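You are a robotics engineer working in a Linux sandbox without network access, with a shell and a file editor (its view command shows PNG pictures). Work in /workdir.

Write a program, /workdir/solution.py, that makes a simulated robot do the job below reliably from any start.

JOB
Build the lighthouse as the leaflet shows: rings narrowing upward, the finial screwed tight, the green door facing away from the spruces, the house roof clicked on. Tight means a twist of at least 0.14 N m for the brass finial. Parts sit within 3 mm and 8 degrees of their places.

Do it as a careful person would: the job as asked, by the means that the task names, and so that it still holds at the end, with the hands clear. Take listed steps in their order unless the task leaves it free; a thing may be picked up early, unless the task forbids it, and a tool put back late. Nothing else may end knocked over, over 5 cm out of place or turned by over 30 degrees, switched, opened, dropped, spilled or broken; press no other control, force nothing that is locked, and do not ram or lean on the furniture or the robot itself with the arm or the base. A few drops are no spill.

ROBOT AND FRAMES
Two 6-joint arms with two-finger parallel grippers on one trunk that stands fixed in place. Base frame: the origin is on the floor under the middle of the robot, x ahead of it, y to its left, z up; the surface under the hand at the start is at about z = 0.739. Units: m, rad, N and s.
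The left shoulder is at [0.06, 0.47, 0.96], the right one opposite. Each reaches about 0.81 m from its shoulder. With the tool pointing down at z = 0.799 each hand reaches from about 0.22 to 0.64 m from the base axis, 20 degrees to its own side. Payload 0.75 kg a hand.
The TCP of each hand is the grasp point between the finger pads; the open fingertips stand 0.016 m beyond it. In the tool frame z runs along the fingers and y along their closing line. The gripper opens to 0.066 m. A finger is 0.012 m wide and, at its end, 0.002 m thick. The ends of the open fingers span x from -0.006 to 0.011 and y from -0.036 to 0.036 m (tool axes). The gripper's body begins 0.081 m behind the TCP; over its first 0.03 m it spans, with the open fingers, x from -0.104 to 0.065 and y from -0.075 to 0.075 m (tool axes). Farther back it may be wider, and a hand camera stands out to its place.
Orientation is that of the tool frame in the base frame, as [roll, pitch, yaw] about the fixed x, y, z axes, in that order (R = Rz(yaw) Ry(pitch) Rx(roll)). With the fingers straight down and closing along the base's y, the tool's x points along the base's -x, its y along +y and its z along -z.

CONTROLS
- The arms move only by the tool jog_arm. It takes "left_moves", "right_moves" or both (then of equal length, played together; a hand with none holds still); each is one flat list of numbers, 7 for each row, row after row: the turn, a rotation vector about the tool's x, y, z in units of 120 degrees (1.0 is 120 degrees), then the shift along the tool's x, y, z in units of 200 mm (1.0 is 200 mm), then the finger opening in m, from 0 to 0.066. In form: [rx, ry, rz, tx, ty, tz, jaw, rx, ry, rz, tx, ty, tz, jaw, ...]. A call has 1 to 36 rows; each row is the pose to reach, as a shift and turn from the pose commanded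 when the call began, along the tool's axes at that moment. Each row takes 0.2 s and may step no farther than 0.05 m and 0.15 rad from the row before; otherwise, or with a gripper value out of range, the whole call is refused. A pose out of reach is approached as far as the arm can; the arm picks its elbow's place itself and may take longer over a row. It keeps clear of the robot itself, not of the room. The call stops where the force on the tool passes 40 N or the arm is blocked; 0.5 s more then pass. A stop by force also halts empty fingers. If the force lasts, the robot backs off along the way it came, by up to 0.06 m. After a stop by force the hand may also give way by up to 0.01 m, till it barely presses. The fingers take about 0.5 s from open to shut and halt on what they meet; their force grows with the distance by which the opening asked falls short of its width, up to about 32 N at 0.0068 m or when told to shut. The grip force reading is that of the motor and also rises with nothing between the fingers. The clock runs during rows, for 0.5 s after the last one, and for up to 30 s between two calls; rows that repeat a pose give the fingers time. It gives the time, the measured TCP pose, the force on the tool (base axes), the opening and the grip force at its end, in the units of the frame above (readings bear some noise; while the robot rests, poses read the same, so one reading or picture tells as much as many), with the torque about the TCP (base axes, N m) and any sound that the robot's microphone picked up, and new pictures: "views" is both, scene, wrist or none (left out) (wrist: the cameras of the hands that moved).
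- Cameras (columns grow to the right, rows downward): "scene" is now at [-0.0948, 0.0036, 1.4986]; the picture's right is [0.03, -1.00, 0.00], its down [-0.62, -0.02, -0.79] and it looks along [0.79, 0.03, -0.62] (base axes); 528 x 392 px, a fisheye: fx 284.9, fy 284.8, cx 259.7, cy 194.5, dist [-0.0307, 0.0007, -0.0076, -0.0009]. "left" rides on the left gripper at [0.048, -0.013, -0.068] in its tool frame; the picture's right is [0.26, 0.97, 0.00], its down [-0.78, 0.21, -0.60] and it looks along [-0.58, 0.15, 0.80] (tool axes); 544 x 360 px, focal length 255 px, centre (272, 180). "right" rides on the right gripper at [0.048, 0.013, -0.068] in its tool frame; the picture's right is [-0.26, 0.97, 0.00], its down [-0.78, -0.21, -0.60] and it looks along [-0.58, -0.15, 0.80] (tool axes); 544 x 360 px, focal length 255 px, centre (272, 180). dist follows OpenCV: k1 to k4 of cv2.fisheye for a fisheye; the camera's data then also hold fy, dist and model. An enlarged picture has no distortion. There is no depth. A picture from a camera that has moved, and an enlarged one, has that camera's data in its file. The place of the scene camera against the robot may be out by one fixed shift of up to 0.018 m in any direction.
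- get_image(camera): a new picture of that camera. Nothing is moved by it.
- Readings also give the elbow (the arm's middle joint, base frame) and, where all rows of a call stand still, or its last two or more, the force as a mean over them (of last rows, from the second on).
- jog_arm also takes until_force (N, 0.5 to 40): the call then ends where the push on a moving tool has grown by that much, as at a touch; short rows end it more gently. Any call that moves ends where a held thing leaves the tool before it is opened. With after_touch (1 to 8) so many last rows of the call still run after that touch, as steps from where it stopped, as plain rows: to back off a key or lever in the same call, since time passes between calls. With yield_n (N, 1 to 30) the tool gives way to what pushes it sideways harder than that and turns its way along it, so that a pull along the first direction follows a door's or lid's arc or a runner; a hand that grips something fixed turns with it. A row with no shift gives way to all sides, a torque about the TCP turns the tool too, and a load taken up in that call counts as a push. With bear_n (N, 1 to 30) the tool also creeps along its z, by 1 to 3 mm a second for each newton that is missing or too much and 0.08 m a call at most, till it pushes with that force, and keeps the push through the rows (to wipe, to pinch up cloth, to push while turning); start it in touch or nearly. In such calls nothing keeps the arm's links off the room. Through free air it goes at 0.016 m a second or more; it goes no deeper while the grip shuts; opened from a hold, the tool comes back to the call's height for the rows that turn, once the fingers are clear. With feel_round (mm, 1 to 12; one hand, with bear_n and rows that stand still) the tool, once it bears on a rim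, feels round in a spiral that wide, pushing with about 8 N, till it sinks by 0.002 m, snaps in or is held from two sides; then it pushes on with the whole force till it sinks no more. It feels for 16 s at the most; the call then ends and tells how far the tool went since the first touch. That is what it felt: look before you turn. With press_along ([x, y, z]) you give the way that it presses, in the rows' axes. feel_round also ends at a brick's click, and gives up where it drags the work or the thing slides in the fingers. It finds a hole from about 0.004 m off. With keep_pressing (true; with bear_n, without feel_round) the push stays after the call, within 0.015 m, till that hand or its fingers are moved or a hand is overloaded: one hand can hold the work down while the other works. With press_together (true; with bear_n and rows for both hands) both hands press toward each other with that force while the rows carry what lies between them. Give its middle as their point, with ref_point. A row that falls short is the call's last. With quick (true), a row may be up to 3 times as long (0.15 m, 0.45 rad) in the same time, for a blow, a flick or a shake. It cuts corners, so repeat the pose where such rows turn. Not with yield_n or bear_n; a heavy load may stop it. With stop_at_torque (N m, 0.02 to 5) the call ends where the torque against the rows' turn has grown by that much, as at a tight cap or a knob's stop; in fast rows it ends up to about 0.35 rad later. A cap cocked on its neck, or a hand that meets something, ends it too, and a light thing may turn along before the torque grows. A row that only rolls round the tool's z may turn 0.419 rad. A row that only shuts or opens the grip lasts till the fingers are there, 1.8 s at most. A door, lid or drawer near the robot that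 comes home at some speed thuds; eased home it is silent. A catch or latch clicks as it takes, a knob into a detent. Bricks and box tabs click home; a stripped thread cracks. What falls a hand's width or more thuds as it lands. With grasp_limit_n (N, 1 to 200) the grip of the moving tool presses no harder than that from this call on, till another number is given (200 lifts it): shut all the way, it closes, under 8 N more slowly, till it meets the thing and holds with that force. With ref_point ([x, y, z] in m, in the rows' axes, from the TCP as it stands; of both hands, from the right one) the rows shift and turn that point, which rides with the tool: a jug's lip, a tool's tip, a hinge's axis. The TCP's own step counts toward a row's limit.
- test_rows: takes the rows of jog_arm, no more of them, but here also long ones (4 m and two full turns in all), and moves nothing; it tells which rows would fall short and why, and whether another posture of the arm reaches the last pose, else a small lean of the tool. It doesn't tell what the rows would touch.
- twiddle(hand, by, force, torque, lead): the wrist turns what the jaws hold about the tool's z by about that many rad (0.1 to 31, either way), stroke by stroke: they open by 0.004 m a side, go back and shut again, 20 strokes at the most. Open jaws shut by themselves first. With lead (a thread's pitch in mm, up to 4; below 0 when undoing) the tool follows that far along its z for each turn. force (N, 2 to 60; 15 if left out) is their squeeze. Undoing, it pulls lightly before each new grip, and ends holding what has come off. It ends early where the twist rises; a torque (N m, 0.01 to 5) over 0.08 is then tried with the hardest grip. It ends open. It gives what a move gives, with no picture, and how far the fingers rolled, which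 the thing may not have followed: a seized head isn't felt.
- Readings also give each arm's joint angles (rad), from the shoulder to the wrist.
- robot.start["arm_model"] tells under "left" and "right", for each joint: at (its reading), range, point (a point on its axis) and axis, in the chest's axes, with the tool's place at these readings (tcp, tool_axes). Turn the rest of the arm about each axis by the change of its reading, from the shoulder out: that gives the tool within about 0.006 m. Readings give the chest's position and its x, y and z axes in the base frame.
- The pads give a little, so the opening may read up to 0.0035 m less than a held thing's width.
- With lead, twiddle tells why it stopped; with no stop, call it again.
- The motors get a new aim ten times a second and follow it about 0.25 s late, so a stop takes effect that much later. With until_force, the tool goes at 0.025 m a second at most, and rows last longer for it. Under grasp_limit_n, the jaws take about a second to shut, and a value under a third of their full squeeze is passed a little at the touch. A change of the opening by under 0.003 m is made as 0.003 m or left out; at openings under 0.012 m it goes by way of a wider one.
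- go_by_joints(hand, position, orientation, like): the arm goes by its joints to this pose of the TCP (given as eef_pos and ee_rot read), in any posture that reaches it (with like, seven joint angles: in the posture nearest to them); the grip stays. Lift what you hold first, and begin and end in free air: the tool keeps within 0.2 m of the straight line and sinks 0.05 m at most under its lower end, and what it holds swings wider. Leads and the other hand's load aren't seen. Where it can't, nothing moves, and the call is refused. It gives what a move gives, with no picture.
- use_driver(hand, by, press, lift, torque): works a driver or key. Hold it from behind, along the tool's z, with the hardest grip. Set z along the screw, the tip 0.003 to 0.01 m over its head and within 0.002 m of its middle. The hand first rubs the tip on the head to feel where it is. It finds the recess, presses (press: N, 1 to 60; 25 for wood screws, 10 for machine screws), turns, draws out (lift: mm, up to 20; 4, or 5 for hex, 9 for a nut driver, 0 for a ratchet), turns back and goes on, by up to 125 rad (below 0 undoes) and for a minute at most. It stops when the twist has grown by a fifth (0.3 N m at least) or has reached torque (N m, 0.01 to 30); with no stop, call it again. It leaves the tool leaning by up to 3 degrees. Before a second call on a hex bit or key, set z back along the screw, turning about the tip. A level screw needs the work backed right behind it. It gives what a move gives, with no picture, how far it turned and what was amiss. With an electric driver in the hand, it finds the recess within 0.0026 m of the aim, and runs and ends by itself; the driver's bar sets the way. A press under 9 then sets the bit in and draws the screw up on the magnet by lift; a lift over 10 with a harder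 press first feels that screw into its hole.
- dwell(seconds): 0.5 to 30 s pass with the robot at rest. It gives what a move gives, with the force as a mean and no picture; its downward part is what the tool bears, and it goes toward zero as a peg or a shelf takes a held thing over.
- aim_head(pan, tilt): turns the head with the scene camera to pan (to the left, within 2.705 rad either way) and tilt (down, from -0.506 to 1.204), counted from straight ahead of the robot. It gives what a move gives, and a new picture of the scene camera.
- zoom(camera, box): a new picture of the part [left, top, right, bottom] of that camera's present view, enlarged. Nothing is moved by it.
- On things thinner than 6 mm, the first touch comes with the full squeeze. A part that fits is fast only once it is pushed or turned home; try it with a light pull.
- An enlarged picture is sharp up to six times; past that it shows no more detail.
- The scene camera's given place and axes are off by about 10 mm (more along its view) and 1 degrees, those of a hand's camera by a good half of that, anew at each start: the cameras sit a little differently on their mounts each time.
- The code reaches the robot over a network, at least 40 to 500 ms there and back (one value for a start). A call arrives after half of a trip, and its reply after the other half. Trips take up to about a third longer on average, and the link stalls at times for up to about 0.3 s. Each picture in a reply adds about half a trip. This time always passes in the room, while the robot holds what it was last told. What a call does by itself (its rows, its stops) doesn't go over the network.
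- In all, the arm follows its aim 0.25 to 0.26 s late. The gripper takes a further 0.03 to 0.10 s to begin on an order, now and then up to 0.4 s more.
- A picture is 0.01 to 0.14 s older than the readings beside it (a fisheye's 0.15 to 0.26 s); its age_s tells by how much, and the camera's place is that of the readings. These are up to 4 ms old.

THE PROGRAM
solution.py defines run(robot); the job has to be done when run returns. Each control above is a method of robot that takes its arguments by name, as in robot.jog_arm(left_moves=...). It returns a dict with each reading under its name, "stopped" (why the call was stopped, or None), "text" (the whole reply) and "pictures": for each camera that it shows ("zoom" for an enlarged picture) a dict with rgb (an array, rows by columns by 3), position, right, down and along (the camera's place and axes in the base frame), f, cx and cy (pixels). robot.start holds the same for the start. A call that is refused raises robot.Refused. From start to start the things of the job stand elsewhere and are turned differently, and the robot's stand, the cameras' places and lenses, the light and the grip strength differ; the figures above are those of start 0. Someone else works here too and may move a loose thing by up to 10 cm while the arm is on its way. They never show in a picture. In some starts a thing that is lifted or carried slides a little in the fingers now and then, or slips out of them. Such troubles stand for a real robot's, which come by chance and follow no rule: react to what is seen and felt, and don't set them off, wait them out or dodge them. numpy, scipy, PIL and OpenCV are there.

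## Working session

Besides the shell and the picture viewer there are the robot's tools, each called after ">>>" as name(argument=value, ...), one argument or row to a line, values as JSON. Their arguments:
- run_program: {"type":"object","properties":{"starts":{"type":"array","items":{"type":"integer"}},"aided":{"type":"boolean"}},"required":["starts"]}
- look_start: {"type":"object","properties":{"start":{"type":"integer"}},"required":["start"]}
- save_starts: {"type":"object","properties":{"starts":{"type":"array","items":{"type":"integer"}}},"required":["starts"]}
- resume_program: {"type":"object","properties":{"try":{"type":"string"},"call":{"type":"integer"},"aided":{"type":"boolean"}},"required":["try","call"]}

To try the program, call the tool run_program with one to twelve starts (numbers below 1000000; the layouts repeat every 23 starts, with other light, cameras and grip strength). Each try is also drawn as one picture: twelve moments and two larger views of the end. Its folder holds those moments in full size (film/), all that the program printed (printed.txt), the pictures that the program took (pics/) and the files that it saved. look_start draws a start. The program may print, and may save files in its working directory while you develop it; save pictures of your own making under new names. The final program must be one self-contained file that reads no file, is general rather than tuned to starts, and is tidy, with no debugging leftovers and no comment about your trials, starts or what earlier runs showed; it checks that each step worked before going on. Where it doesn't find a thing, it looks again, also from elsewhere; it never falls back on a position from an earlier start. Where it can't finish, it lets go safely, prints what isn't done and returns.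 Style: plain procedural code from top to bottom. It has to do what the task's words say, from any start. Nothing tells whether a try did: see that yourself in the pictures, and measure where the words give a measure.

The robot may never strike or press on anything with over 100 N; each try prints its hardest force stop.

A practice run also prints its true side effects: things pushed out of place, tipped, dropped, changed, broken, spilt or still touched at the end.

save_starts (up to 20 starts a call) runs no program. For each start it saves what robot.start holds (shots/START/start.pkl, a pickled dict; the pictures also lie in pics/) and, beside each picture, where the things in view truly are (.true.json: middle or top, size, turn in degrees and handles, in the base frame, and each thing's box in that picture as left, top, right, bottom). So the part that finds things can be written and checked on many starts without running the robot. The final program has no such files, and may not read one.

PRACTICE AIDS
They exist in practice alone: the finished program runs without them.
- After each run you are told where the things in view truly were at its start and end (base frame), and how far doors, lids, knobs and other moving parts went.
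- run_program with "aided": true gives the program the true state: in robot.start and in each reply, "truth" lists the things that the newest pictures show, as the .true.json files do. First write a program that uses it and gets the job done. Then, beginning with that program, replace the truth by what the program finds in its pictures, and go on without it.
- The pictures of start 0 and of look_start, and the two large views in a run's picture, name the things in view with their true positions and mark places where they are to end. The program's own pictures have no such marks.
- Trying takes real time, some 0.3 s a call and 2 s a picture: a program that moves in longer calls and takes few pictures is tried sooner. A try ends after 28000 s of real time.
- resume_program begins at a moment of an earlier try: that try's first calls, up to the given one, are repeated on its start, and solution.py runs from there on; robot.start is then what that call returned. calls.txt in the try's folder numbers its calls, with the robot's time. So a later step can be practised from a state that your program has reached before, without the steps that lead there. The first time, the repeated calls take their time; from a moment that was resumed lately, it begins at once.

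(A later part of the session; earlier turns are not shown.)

View /workdir/tmp/a.png

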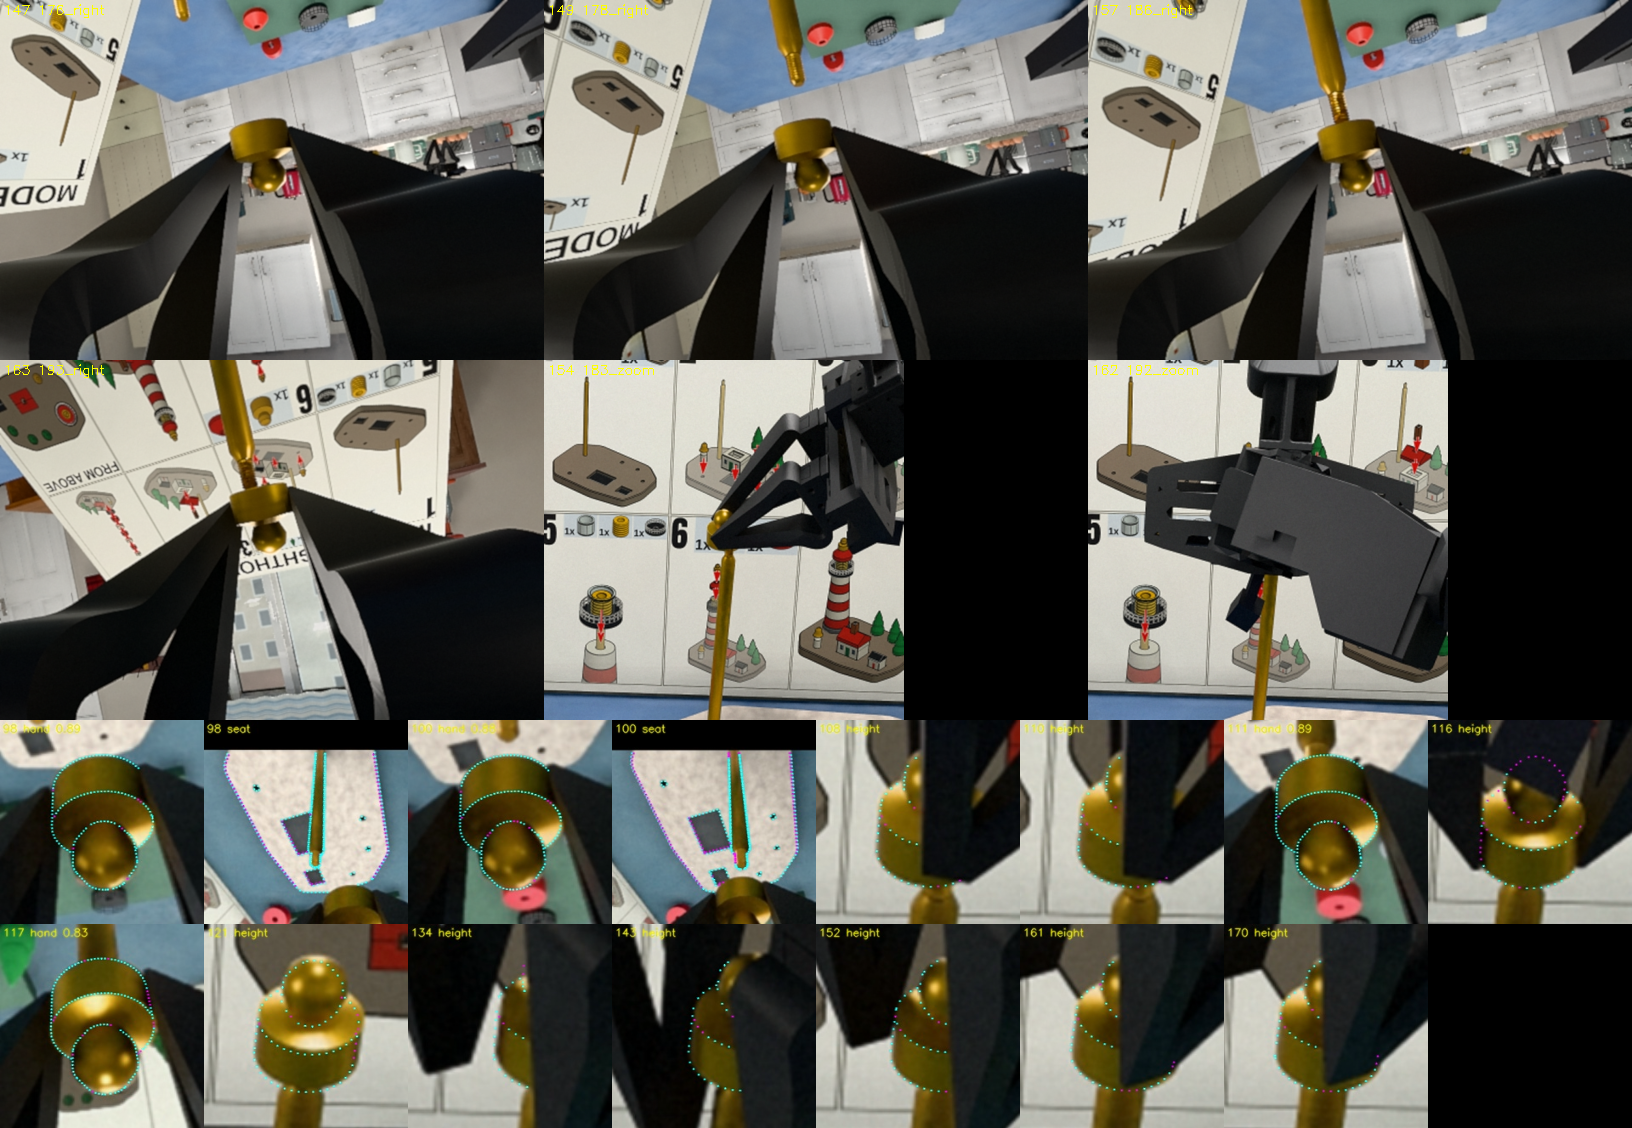

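```bash
cd /workdir && wc -l src/*.py && ls . exp tmp | head -150
```

```text
   73 src/10_geometry.py
   90 src/20_mesh.py
  158 src/22_kit.py
   45 src/25_colour.py
  187 src/30_fit.py
   71 src/40_arm.py
  102 src/42_room.py
  139 src/45_motion.py
  187 src/50_survey.py
  188 src/52_parts.py
  117 src/55_calibrate.py
  164 src/60_plan.py
  253 src/70_handle.py
   26 src/75_screw.py
   57 src/89_world.py
 1857 total
.:
cp.py
data
dev.py
dl.py
ed.py
exp
ims.py
keep.sh
lg.py
mk.sh
mont.py
par.json
par.sh
pics
pics.py
runs
shapes_dev.py
shots
solution.py
src
start0
tmp

exp:
base.py
e1.py
e10.py
e2.py
e3.py
e4.py
e5.py
e6.py
e7.py
e8.py
e9.py
fin1.py
head.py
nofin.py
proto.py

tmp:
a.png
b.png
c.png
c1.py
c2.py
c3.py
cal.pkl
cols.pkl
d1.py
d2.py
d3.py
d4.py
d5.py
d6.py
d7.py
d8.py
d9.py
det0.pkl
det0.png
det1.pkl
det1.png
det10.pkl
det10.png
det11.pkl
det11.png
det2.pkl
det2.png
det3.pkl
det3.png
det4.pkl
det4.png
det5.pkl
det5.png
det6.pkl
det6.png
det7.pkl
det7.png
det8.pkl
det8.png
det9.pkl
det9.png
e5_0.png
e5_2.png
f1.py
f2.py
f3.py
f4.py
g1.py
g2.py
g3.py
k1.py
k2.py
k3.py
k4.py
l1.py
ledgeT.pkl
m0.png
m1.png
m1.py
mos.py
mos0.pkl
mos1.pkl
mos10.pkl
mos11.pkl
mos2.pkl
mos3.pkl
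mos4.pkl
mos5.pkl
mos6.pkl
mos7.pkl
mos8.pkl
mos9.pkl
p1.py
p2.py
p3.py
p4.py
r1.py
s.py
s1.py
s2.py
s3.py
src_014
v.py
v2.py
v3.py
w1.pkl
```

```bash
cd /workdir && cat src/10_geometry.py src/20_mesh.py src/22_kit.py
```

```text
import itertools
from types import SimpleNamespace

import cv2
import numpy as np
from scipy.spatial import ConvexHull, cKDTree
from scipy.spatial.transform import Rotation
from scipy.stats import siegelslopes

# ---------------------------------------------------------------- poses

X, Y, Z = np.eye(3)
MM = 1e-3
DEG = np.pi / 180
norm = np.linalg.norm
inv = np.linalg.inv
CUBE_TURNS = Rotation.create_group('O').as_matrix()


def turn(vector):
    """Rotation matrix of a rotation vector."""
    return cv2.Rodrigues(np.asarray(vector, float))[0]


def turn_vector(R):
    """Rotation vector of a rotation matrix or pose."""
    v = np.array([R[2, 1] - R[1, 2], R[0, 2] - R[2, 0], R[1, 0] - R[0, 1]]) / 2
    if norm(v) < 1e-3 and np.trace(R[:3, :3]) > 0:
        return v
    return cv2.Rodrigues(np.ascontiguousarray(R[:3, :3]))[0].ravel()


def pose(R=np.eye(3), p=(0, 0, 0)):
    T = np.zeros(np.broadcast_shapes(np.shape(R)[:-2], np.shape(p)[:-1]) + (4, 4))
    T[..., :3, :3], T[..., :3, 3], T[..., 3, 3] = R, p, 1
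    return T


def apply(T, points):
    return np.asarray(points) @ T[:3, :3].T + T[:3, 3]


def shifted(T, by):
    return pose(T[..., :3, :3], T[..., :3, 3] + by)


def nudged(T, x):
    """T shifted by x[:3] and turned about its own origin by x[3:6], along the outer axes."""
    return pose(turn(x[3:6]) @ T[:3, :3], T[:3, 3] + x[:3])


def level_nudge(T, x):
    """T shifted along the table by x[:2] and turned about the vertical by x[2]."""
    return nudged(T, np.array([x[0], x[1], 0, 0, 0, x[2]]))


def scaled(T, s):
    return T * [s, s, s, 1]


def unit(v):
    return v / np.maximum(norm(v, axis=-1, keepdims=True), 1e-12)


def angle_between(a, b):
    return np.arccos(np.clip(unit(a) @ unit(b), -1, 1))


def shortest_turn(a, b):
    """The smallest rotation that takes direction a to direction b."""
    return turn(unit(np.cross(a, b) + 1e-9 * X) * angle_between(a, b))


# ---------------------------------------------------------------- shapes

(RED, GREEN, BRASS, AMBER, BRICK, WOOD, BARK, WHITE, GREY, BLACK, STONE, SHADE, MAT, DARK, WIRE) = range(15)


def loft(rings, paints):
    """Closed mesh through anticlockwise rings of points (mm), with one paint for each band."""
    rings = np.asarray(rings, float)
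    k, n = rings.shape[:2]
    V = rings.reshape(-1, 3)
    _, first, same = np.unique(V.round(6) + 0.0, axis=0, return_index=True, return_inverse=True)
    a = first[same.ravel()].reshape(k, n)
    b = np.roll(a, -1, axis=1)
    F = np.concatenate([np.stack([a[:-1], b[:-1], b[1:]], -1), np.stack([a[:-1], b[1:], a[1:]], -1)], 1)
    F, paint = F.reshape(-1, 3), np.repeat(np.broadcast_to(paints, k - 1), 2 * n)
    proper = (F != np.roll(F, 1, axis=1)).all(1)
    F, paint = F[proper], paint[proper]
    N = unit(np.cross(V[F[:, 1]] - V[F[:, 0]], V[F[:, 2]] - V[F[:, 0]]))
    halves = np.sort(np.stack([F, np.roll(F, -1, axis=1)], -1).reshape(-1, 2), axis=1)
    order = np.lexsort(halves.T)
    sides = (order // 3).reshape(-1, 2)
    sharp = ((N[sides[:, 0]] * N[sides[:, 1]]).sum(1) < 0.6) | (paint[sides[:, 0]] != paint[sides[:, 1]])
    return dict(V=V * MM, F=F, N=N, paint=paint, edges=halves[order[::2]], sides=sides, sharp=sharp)


def join(*meshes):
    """Union of meshes; one that is wound inside out cuts a hollow."""
    out = dict(meshes[0])
    for m in meshes[1:]:
        offset = dict(F=len(out['V']), edges=len(out['V']), sides=len(out['F']))
        out = {k: np.concatenate([out[k], m[k] + offset[k] if k in offset else m[k]]) for k in out}
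    return out


def lathe(profile, paints, at=(0, 0), n=32):
    """Body of revolution from (diameter, height) pairs."""
    a = np.arange(n) * 2 * np.pi / n
    circle = np.stack([np.cos(a), np.sin(a), 0 * a], 1) * (1 + (np.pi / n) ** 2 / 3) / 2
    return loft([circle * d + [*at, z] for d, z in profile], paints)


def block(profile, paints, at=(0, 0)):
    """Body of rectangular sections from (length, width, height) triples."""
    square = np.array([[1, 1, 0], [-1, 1, 0], [-1, -1, 0], [1, -1, 0]]) / 2
    return loft([square * [l, w, 0] + [*at, z] for l, w, z in profile], paints)


def prism(section, length, paint):
    """A section of (y, z) pairs drawn out along x."""
    ring = np.pad(np.array(section, float), ((0, 0), (1, 0)))
    middle = ring * 0 + ring.mean(0)
    half = X * length / 2
    return loft([middle - half, ring - half, ring + half, middle + half], paint)


def patch(x, y, z, width, height, paint):
    """A door or window painted on a wall that faces along y."""
    ring = np.array([[1, 0, 1], [1, 0, -1], [-1, 0, -1], [-1, 0, 1]]) * [width / 2, 0, height / 2]
    return loft(np.array([ring * 0 - 0.02 * Y, ring, ring * 0 + 0.02 * Y]) + [x, y, z], paint)


def rounded(corners, radius, inset):
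    """Outline of a convex polygon with rounded corners, moved inward by inset."""
    c = np.array(corners, float)
    after = unit(np.roll(c, -1, 0) - c) @ [[0, -1], [1, 0]]
    before = np.roll(after, 1, 0)
    centres = c - radius * (before + after) / (1 + (before * after).sum(1, keepdims=True))
    t = np.linspace(0, 1, 4)[None, :, None]
    return (centres[:, None] + (radius - inset) * unit(before[:, None] * (1 - t) + after[:, None] * t)).reshape(-1, 2)


def showing(mesh, edges):
    """The mesh with only some of its edges to be looked for."""
    return {**mesh, **{k: mesh[k][edges] for k in ('edges', 'sides', 'sharp')}}


def dent(mesh):
    """A hollow without the edges of its mouth, which hardly show."""
    return showing(mesh, mesh['V'][mesh['edges'], 2].max(1) < mesh['V'][:, 2].max())


def hoop(d, z):
    return lathe([(d - 0.1, z), (d, z - 0.03), (d, z + 0.03), (d - 0.1, z)], WIRE)


def tube(profile, paint):
    """A body of revolution with the bore for the rod."""
    return lathe([(11, profile[0][1]), *profile, (11, profile[-1][1]), (11, profile[0][1])], paint)


# ---------------------------------------------------------------- the kit, in mm at full size

USUAL_SIZE = 0.96
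DECK, ROD_STEP, ROD_TOP, POCKET_DEPTH, MAT_THICKNESS = 22.6, 216.6, 227, 5, 18
ROD, BELL_HOLE, HOUSE_POCKET, SHED_POCKET = (-79, 31.4), (-63, -56.6), (11, -26.6), (87, -38.6)
SPRUCE_HOLES = [(11, 59.4), (59, 57.4), (99, 23.4)]


def ledge_mesh():
    corners = [(-125.3, 57.6), (-128.7, -33.2), (-93.1, -82.4), (18.5, -88.4), (111.4, -74.7), (128.8, -17.4),
               (123.1, 51.2), (74.9, 87.4), (-70.4, 89.5)]
    levels = [(0, 0, 3.8), (1, 0, 3.8), (1, 0, DECK - 2.5), (1, 1.75, DECK), (0, 0, DECK)]
    slab = loft([np.insert(k * rounded(corners, 20, inset), 2, z, 1) for k, inset, z in levels], [SHADE, SHADE, STONE, STONE])
    holes = [lathe([(0, DECK), (8.5, DECK), (6.5, DECK - 1), (0, DECK - 1)], [STONE, STONE, DARK], at, 16)
             for at in [BELL_HOLE, *SPRUCE_HOLES]]
    floor = DECK - POCKET_DEPTH
    pockets = [block([(0, 0, DECK), (l + 2, w + 2, DECK), (l, w, DECK - 1), (l, w, floor), (0, 0, floor)],
                     [STONE, STONE, SHADE, SHADE], at) for l, w, at in ((57.6, 41.4, HOUSE_POCKET), (31.8, 25.5, SHED_POCKET))]
    return join(slab, MAST, *map(dent, holes + pockets))


def mat_mesh():
    mesh = block([(0, 0, 0), (260, 250, 0), (260, 250, MAT_THICKNESS), (0, 0, MAT_THICKNESS)], [DARK, DARK, MAT])
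    return showing(mesh, mesh['V'][mesh['edges'], 2].min(1) > 0)


def leaflet_mesh(a, b):
    """The leaflet on its stand, leaning back from the line between a and b."""
    back = unit(np.cross(b - a, Z))
    ring = np.array([0 * Z, 280 * Z + 150 * back, 170 * back])
    return loft([end / MM + ring * k + ring.mean(0) * (1 - k) for end, k in ((a, 0), (a, 1), (b, 1), (b, 0))], SHADE)


def fingers_mesh(gap):
    sections = [(-66, -25, 30, 6.3, 28), (-57, -25, 32, 6.3, 28), (-42.6, -21.1, 20.7, 5.1, 26.3), (16, -1.3, 8.9, 0, 0.5)]
    rings = np.array([[(a, inner, z), (b, inner, z), (b, outer, z), (a, outer, z)] for z, a, b, inner, outer in sections])
    rings = np.array([rings[0] * 0 + rings[0].mean(0), *rings, rings[0] * 0 + rings[-1].mean(0)]) + Y * gap / 2 / MM
    mesh = join(loft(rings, DARK), loft(rings[:, ::-1] * [1, -1, 1], DARK))
    return {**mesh, 'sharp': mesh['sharp'] & False}


def house_mesh():
    walls = block([(0, 0, 0.3), (56, 40, 0.3), (56, 40, 35.8), (30.8, 18.6, 35.8), (30.8, 18.6, 26), (0, 0, 26)], WHITE)
    windows = [patch(side * x, y, 21, 7.7, 11, DARK) for side in (-1, 1) for x, y in ((16, -20.1), (12, 20.1))]
    return join(walls, patch(0, -20.1, 14, 10.8, 24, GREEN), *windows)


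def shed_mesh():
    return join(block([(0, 0, 0), (30, 24, 0), (30, 24, 24), (0, 0, 24)], WHITE), patch(0, -12.1, 9.5, 5.8, 17, RED),
                prism([(-14, 24), (14, 24), (14, 26.7), (0, 37), (-14, 26.7)], 31, BLACK))


def roof_mesh():
    body = prism([(-23, 0), (23, 0), (23, 7.7), (0, 23.4), (-23, 7.7)], 58, RED)
    mouth = np.array([(1, 0, 23.4), (1, 1, 19), (-1, 1, 19), (-1, 0, 23.4), (-1, -1, 19), (1, -1, 19)]) * [6.45, 6.45, 1]
    flue = loft([mouth * 0 + Z * 23.4, mouth, mouth * [1, 1, 0] + Z * 5, mouth * 0 + Z * 5], RED)
    flue['N'][:6] *= -1
    flue['sharp'] &= flue['sides'].max(1) >= 6
    return join(body, flue, block([(0, 0, -8), (30, 18, -8), (30, 18, 0), (0, 0, 0)], RED))


def window_mesh():
    bars = [lathe([(0, 2), (0.1, 2), (0.1, 26), (0, 26)], WIRE, 16.8 * about_z[:2], 3)
            for about_z in (turn(Z * k * np.pi / 4)[0] for k in range(8))]
    return join(hoop(33.8, 1.2), hoop(33.8, 26.8), *bars)


def ring_mesh(k):
    return tube([(54 - 2.8 * k, 0.3), (51.2 - 2.8 * k, 20.7)], (RED, WHITE)[k % 2])


MAST = lathe([(0, DECK), (9.8, DECK), (9.8, 211.9), (5.8, ROD_STEP), (5.8, 226), (3.8, ROD_TOP), (0, ROD_TOP)], BRASS, ROD, 24)
LEDGE = ledge_mesh()
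PAD = mat_mesh()
LEDGE_RIM, PAD_RIM = (ConvexHull(mesh['V'][:, :2]).equations for mesh in (LEDGE, PAD))
RINGS = [f'{size} {colour} ring' for size in ('large', 'medium', 'small') for colour in ('red', 'white')]
MESHES = {
    'bell post': lathe([(0, 0), (4.2, 0), (6.2, 1), (6.2, 12), (16, 12), (16, 31.6), (9, 35), (5.2, 35), (5.2, 41.5), (21.6, 41.5),
                        (15.7, 45.7), (12.5, 55.3), (5.7, 59.4), (0, 59.4)], [WOOD] * 3 + [WHITE] * 4 + [BLACK] + [BRASS] * 5, n=24),
    'spruce': lathe([(0, 0), (4.4, 0), (6.2, 1), (6.2, 12), (11, 12), (11, 19.2), (28, 19.2), (28, 29.3), (18.6, 39.3), (23, 39.3),
                     (22.2, 45.3), (13.2, 55.2), (16, 55.2), (1.8, 73.6), (0, 73.6)], [WOOD] * 3 + [BARK] * 2 + [GREEN] * 9, n=24),
    'shed': shed_mesh(),
    'house': house_mesh(),
    'roof': roof_mesh(),
    'chimney': block([(0, 0, 0), (11.7, 11.7, 0), (11.7, 11.7, 34), (7.1, 7.1, 34), (0, 0, 34)], [BRICK] * 3 + [SHADE]),
    'plinth': tube([(58, 0.5), (55.5, 11.7)], GREY),
    **{name: ring_mesh(k) for k, name in enumerate(RINGS)},
    'gallery': join(tube([(52, 0), (53, 8)], [BLACK, DARK] * 2), hoop(52, 17.8)),
    'lens': tube([(24.4, 0.3), (26, 6), (26, 18), (24.4, 23.7)], AMBER),
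    'window': window_mesh(),
    'dome': tube([(42, 0.3), (42, 8), (19.1, 19.8)], RED),
    'finial': lathe([(0, 9), (7, 9), (7, 0), (21, 0), (21, 10.7), (8, 12.5), (12.3, 16), (12.5, 20), (8, 23.4), (0, 24.5)], BRASS),
}
BLURRED = {**MESHES, 'gallery': lathe([(0, 0), (53, 0), (53, 19.5), (0, 19.5)], [BLACK, DARK, BLACK])}


# ---------------------------------------------------------------- the parts, in the leaflet's order

ROUND = 24
PEGGED = ('bell post', 'spruce', 'roof')
HOUSE_FOOT = DECK - POCKET_DEPTH
# Name, place on the ledge, height there, depth of its socket, turns that leave it as it was,
# and grips (closing axis, width, height, reluctance).
STEPS = [
    ('bell post', BELL_HOLE, DECK - 12, 12, ROUND, [(Y, 16, 23, 0), (Y, 18, 45, 3)]),
    *[('spruce', hole, DECK - 12, 12, ROUND, [(Y, 28, 25, 0), (Y, 22.6, 42, 1.5), (Y, 15, 57, 4)]) for hole in SPRUCE_HOLES],
    ('shed', SHED_POCKET, HOUSE_FOOT, POCKET_DEPTH, 1, [(X, 30.5, 17, 0), (Y, 28, 25, 1), (Z, 37, 18.5, 2)]),
    ('house', HOUSE_POCKET, HOUSE_FOOT, POCKET_DEPTH, 1, [(Y, 40, 20, 0), (X, 56, 20, 0), (Z, 36, 18, 2)]),
    ('roof', HOUSE_POCKET, HOUSE_FOOT + 36, 8, 2, [(X, 58, 9, 0), (Y, 46, 4, 1)]),
    ('chimney', HOUSE_POCKET, HOUSE_FOOT + 41, 18.4, 4, [(Y, 11.7, 26, 0), (Y, 11.7, 14, 1)]),
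    ('plinth', ROD, DECK, 0, ROUND, [(Y, 57, 6, 0)]),
    *[(name, ROD, DECK + 12 + 21 * k, 0, ROUND, [(Y, 53 - 2.8 * k, 10, 0)]) for k, name in enumerate(RINGS)],
    ('gallery', ROD, DECK + 138, 0, ROUND, [(Y, 53, 6, 0)]),
    ('lens', ROD, DECK + 146, 0, ROUND, [(Y, 26, 14, 0), (Z, 24, 12, 2)]),
    ('window', ROD, DECK + 146, 24, ROUND, [(Y, 34, 17, 0)]),
    ('dome', ROD, DECK + 174, 0, ROUND, [(Y, 42, 4, 0)]),
    ('finial', ROD, DECK + 194, 10, ROUND, [(Y, 21, 5.5, 0), (Y, 12.4, 18, 3)]),
]


def faces_of(V, is_round):
    """The directions that point down when corners V, given from their centre of weight, rest firmly on a table."""
    normals = ConvexHull(V).equations[:, :3]
    if is_round:
        normals = np.outer(norm(normals[:, :2], axis=1), X) + normals * Z
    tipped = about(2, np.arange(8) * np.pi / 4) @ unit(Z + 0.5 * X)
    faces = []
    for n in sorted(normals, key=lambda n: (V @ n).max()):
        if all(n @ face < 0.98 for face in faces) and (V @ shortest_turn(Z, n) @ tipped.T).max(0).min() > (V @ n).max() - 0.3 * MM:
            faces.append(n)
    return faces


def new_part(step, size):
    name, at, height, socket, turns, grips = step
    mesh, blurred = (dict(meshes[name], V=meshes[name]['V'] * size) for meshes in (MESHES, BLURRED))
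    a, b, c = mesh['V'][mesh['F']].transpose(1, 0, 2)
    area = norm(np.cross(b - a, c - a), axis=1)
    middle = area @ (a + b + c) / 3 / area.sum() * Z
    grasps, widths, costs = grasps_of(grips, size)
    openings = np.minimum(np.ptp(mesh['V'] @ grasps[:, :3, 1].T, axis=0) + 0.012, WIDE)
    return SimpleNamespace(
        name=name, mesh=mesh, blurred=blurred, middle=middle, radius=norm(mesh['V'] - middle, axis=1).max(),
        paints=np.flatnonzero(np.bincount(mesh['paint'], area * (mesh['paint'] != DARK)) > 0.25 * area.sum()),
        shell=shell(mesh['V'], 2 * MM), faces=faces_of(mesh['V'] - middle, turns == ROUND), round=turns == ROUND,
        seat=np.array([*at, height]) * MM * size, socket=(socket or ROD_STEP - height) * MM * size, on_rod=at == ROD,
        turns=pose(about(2, np.arange(turns) * 2 * np.pi / turns)), grasps=grasps, widths=widths, openings=openings, costs=costs,
        T=None, seen=[], missed=[], base=None, fast=name not in ('roof', 'finial'), done=False)


def new_kit(size):
    parts = [new_part(step, size) for step in STEPS]
    for below, part in zip(parts, parts[1:]):
        if (below.seat[:2] == part.seat[:2]).all():
            part.base = below
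    return parts
```

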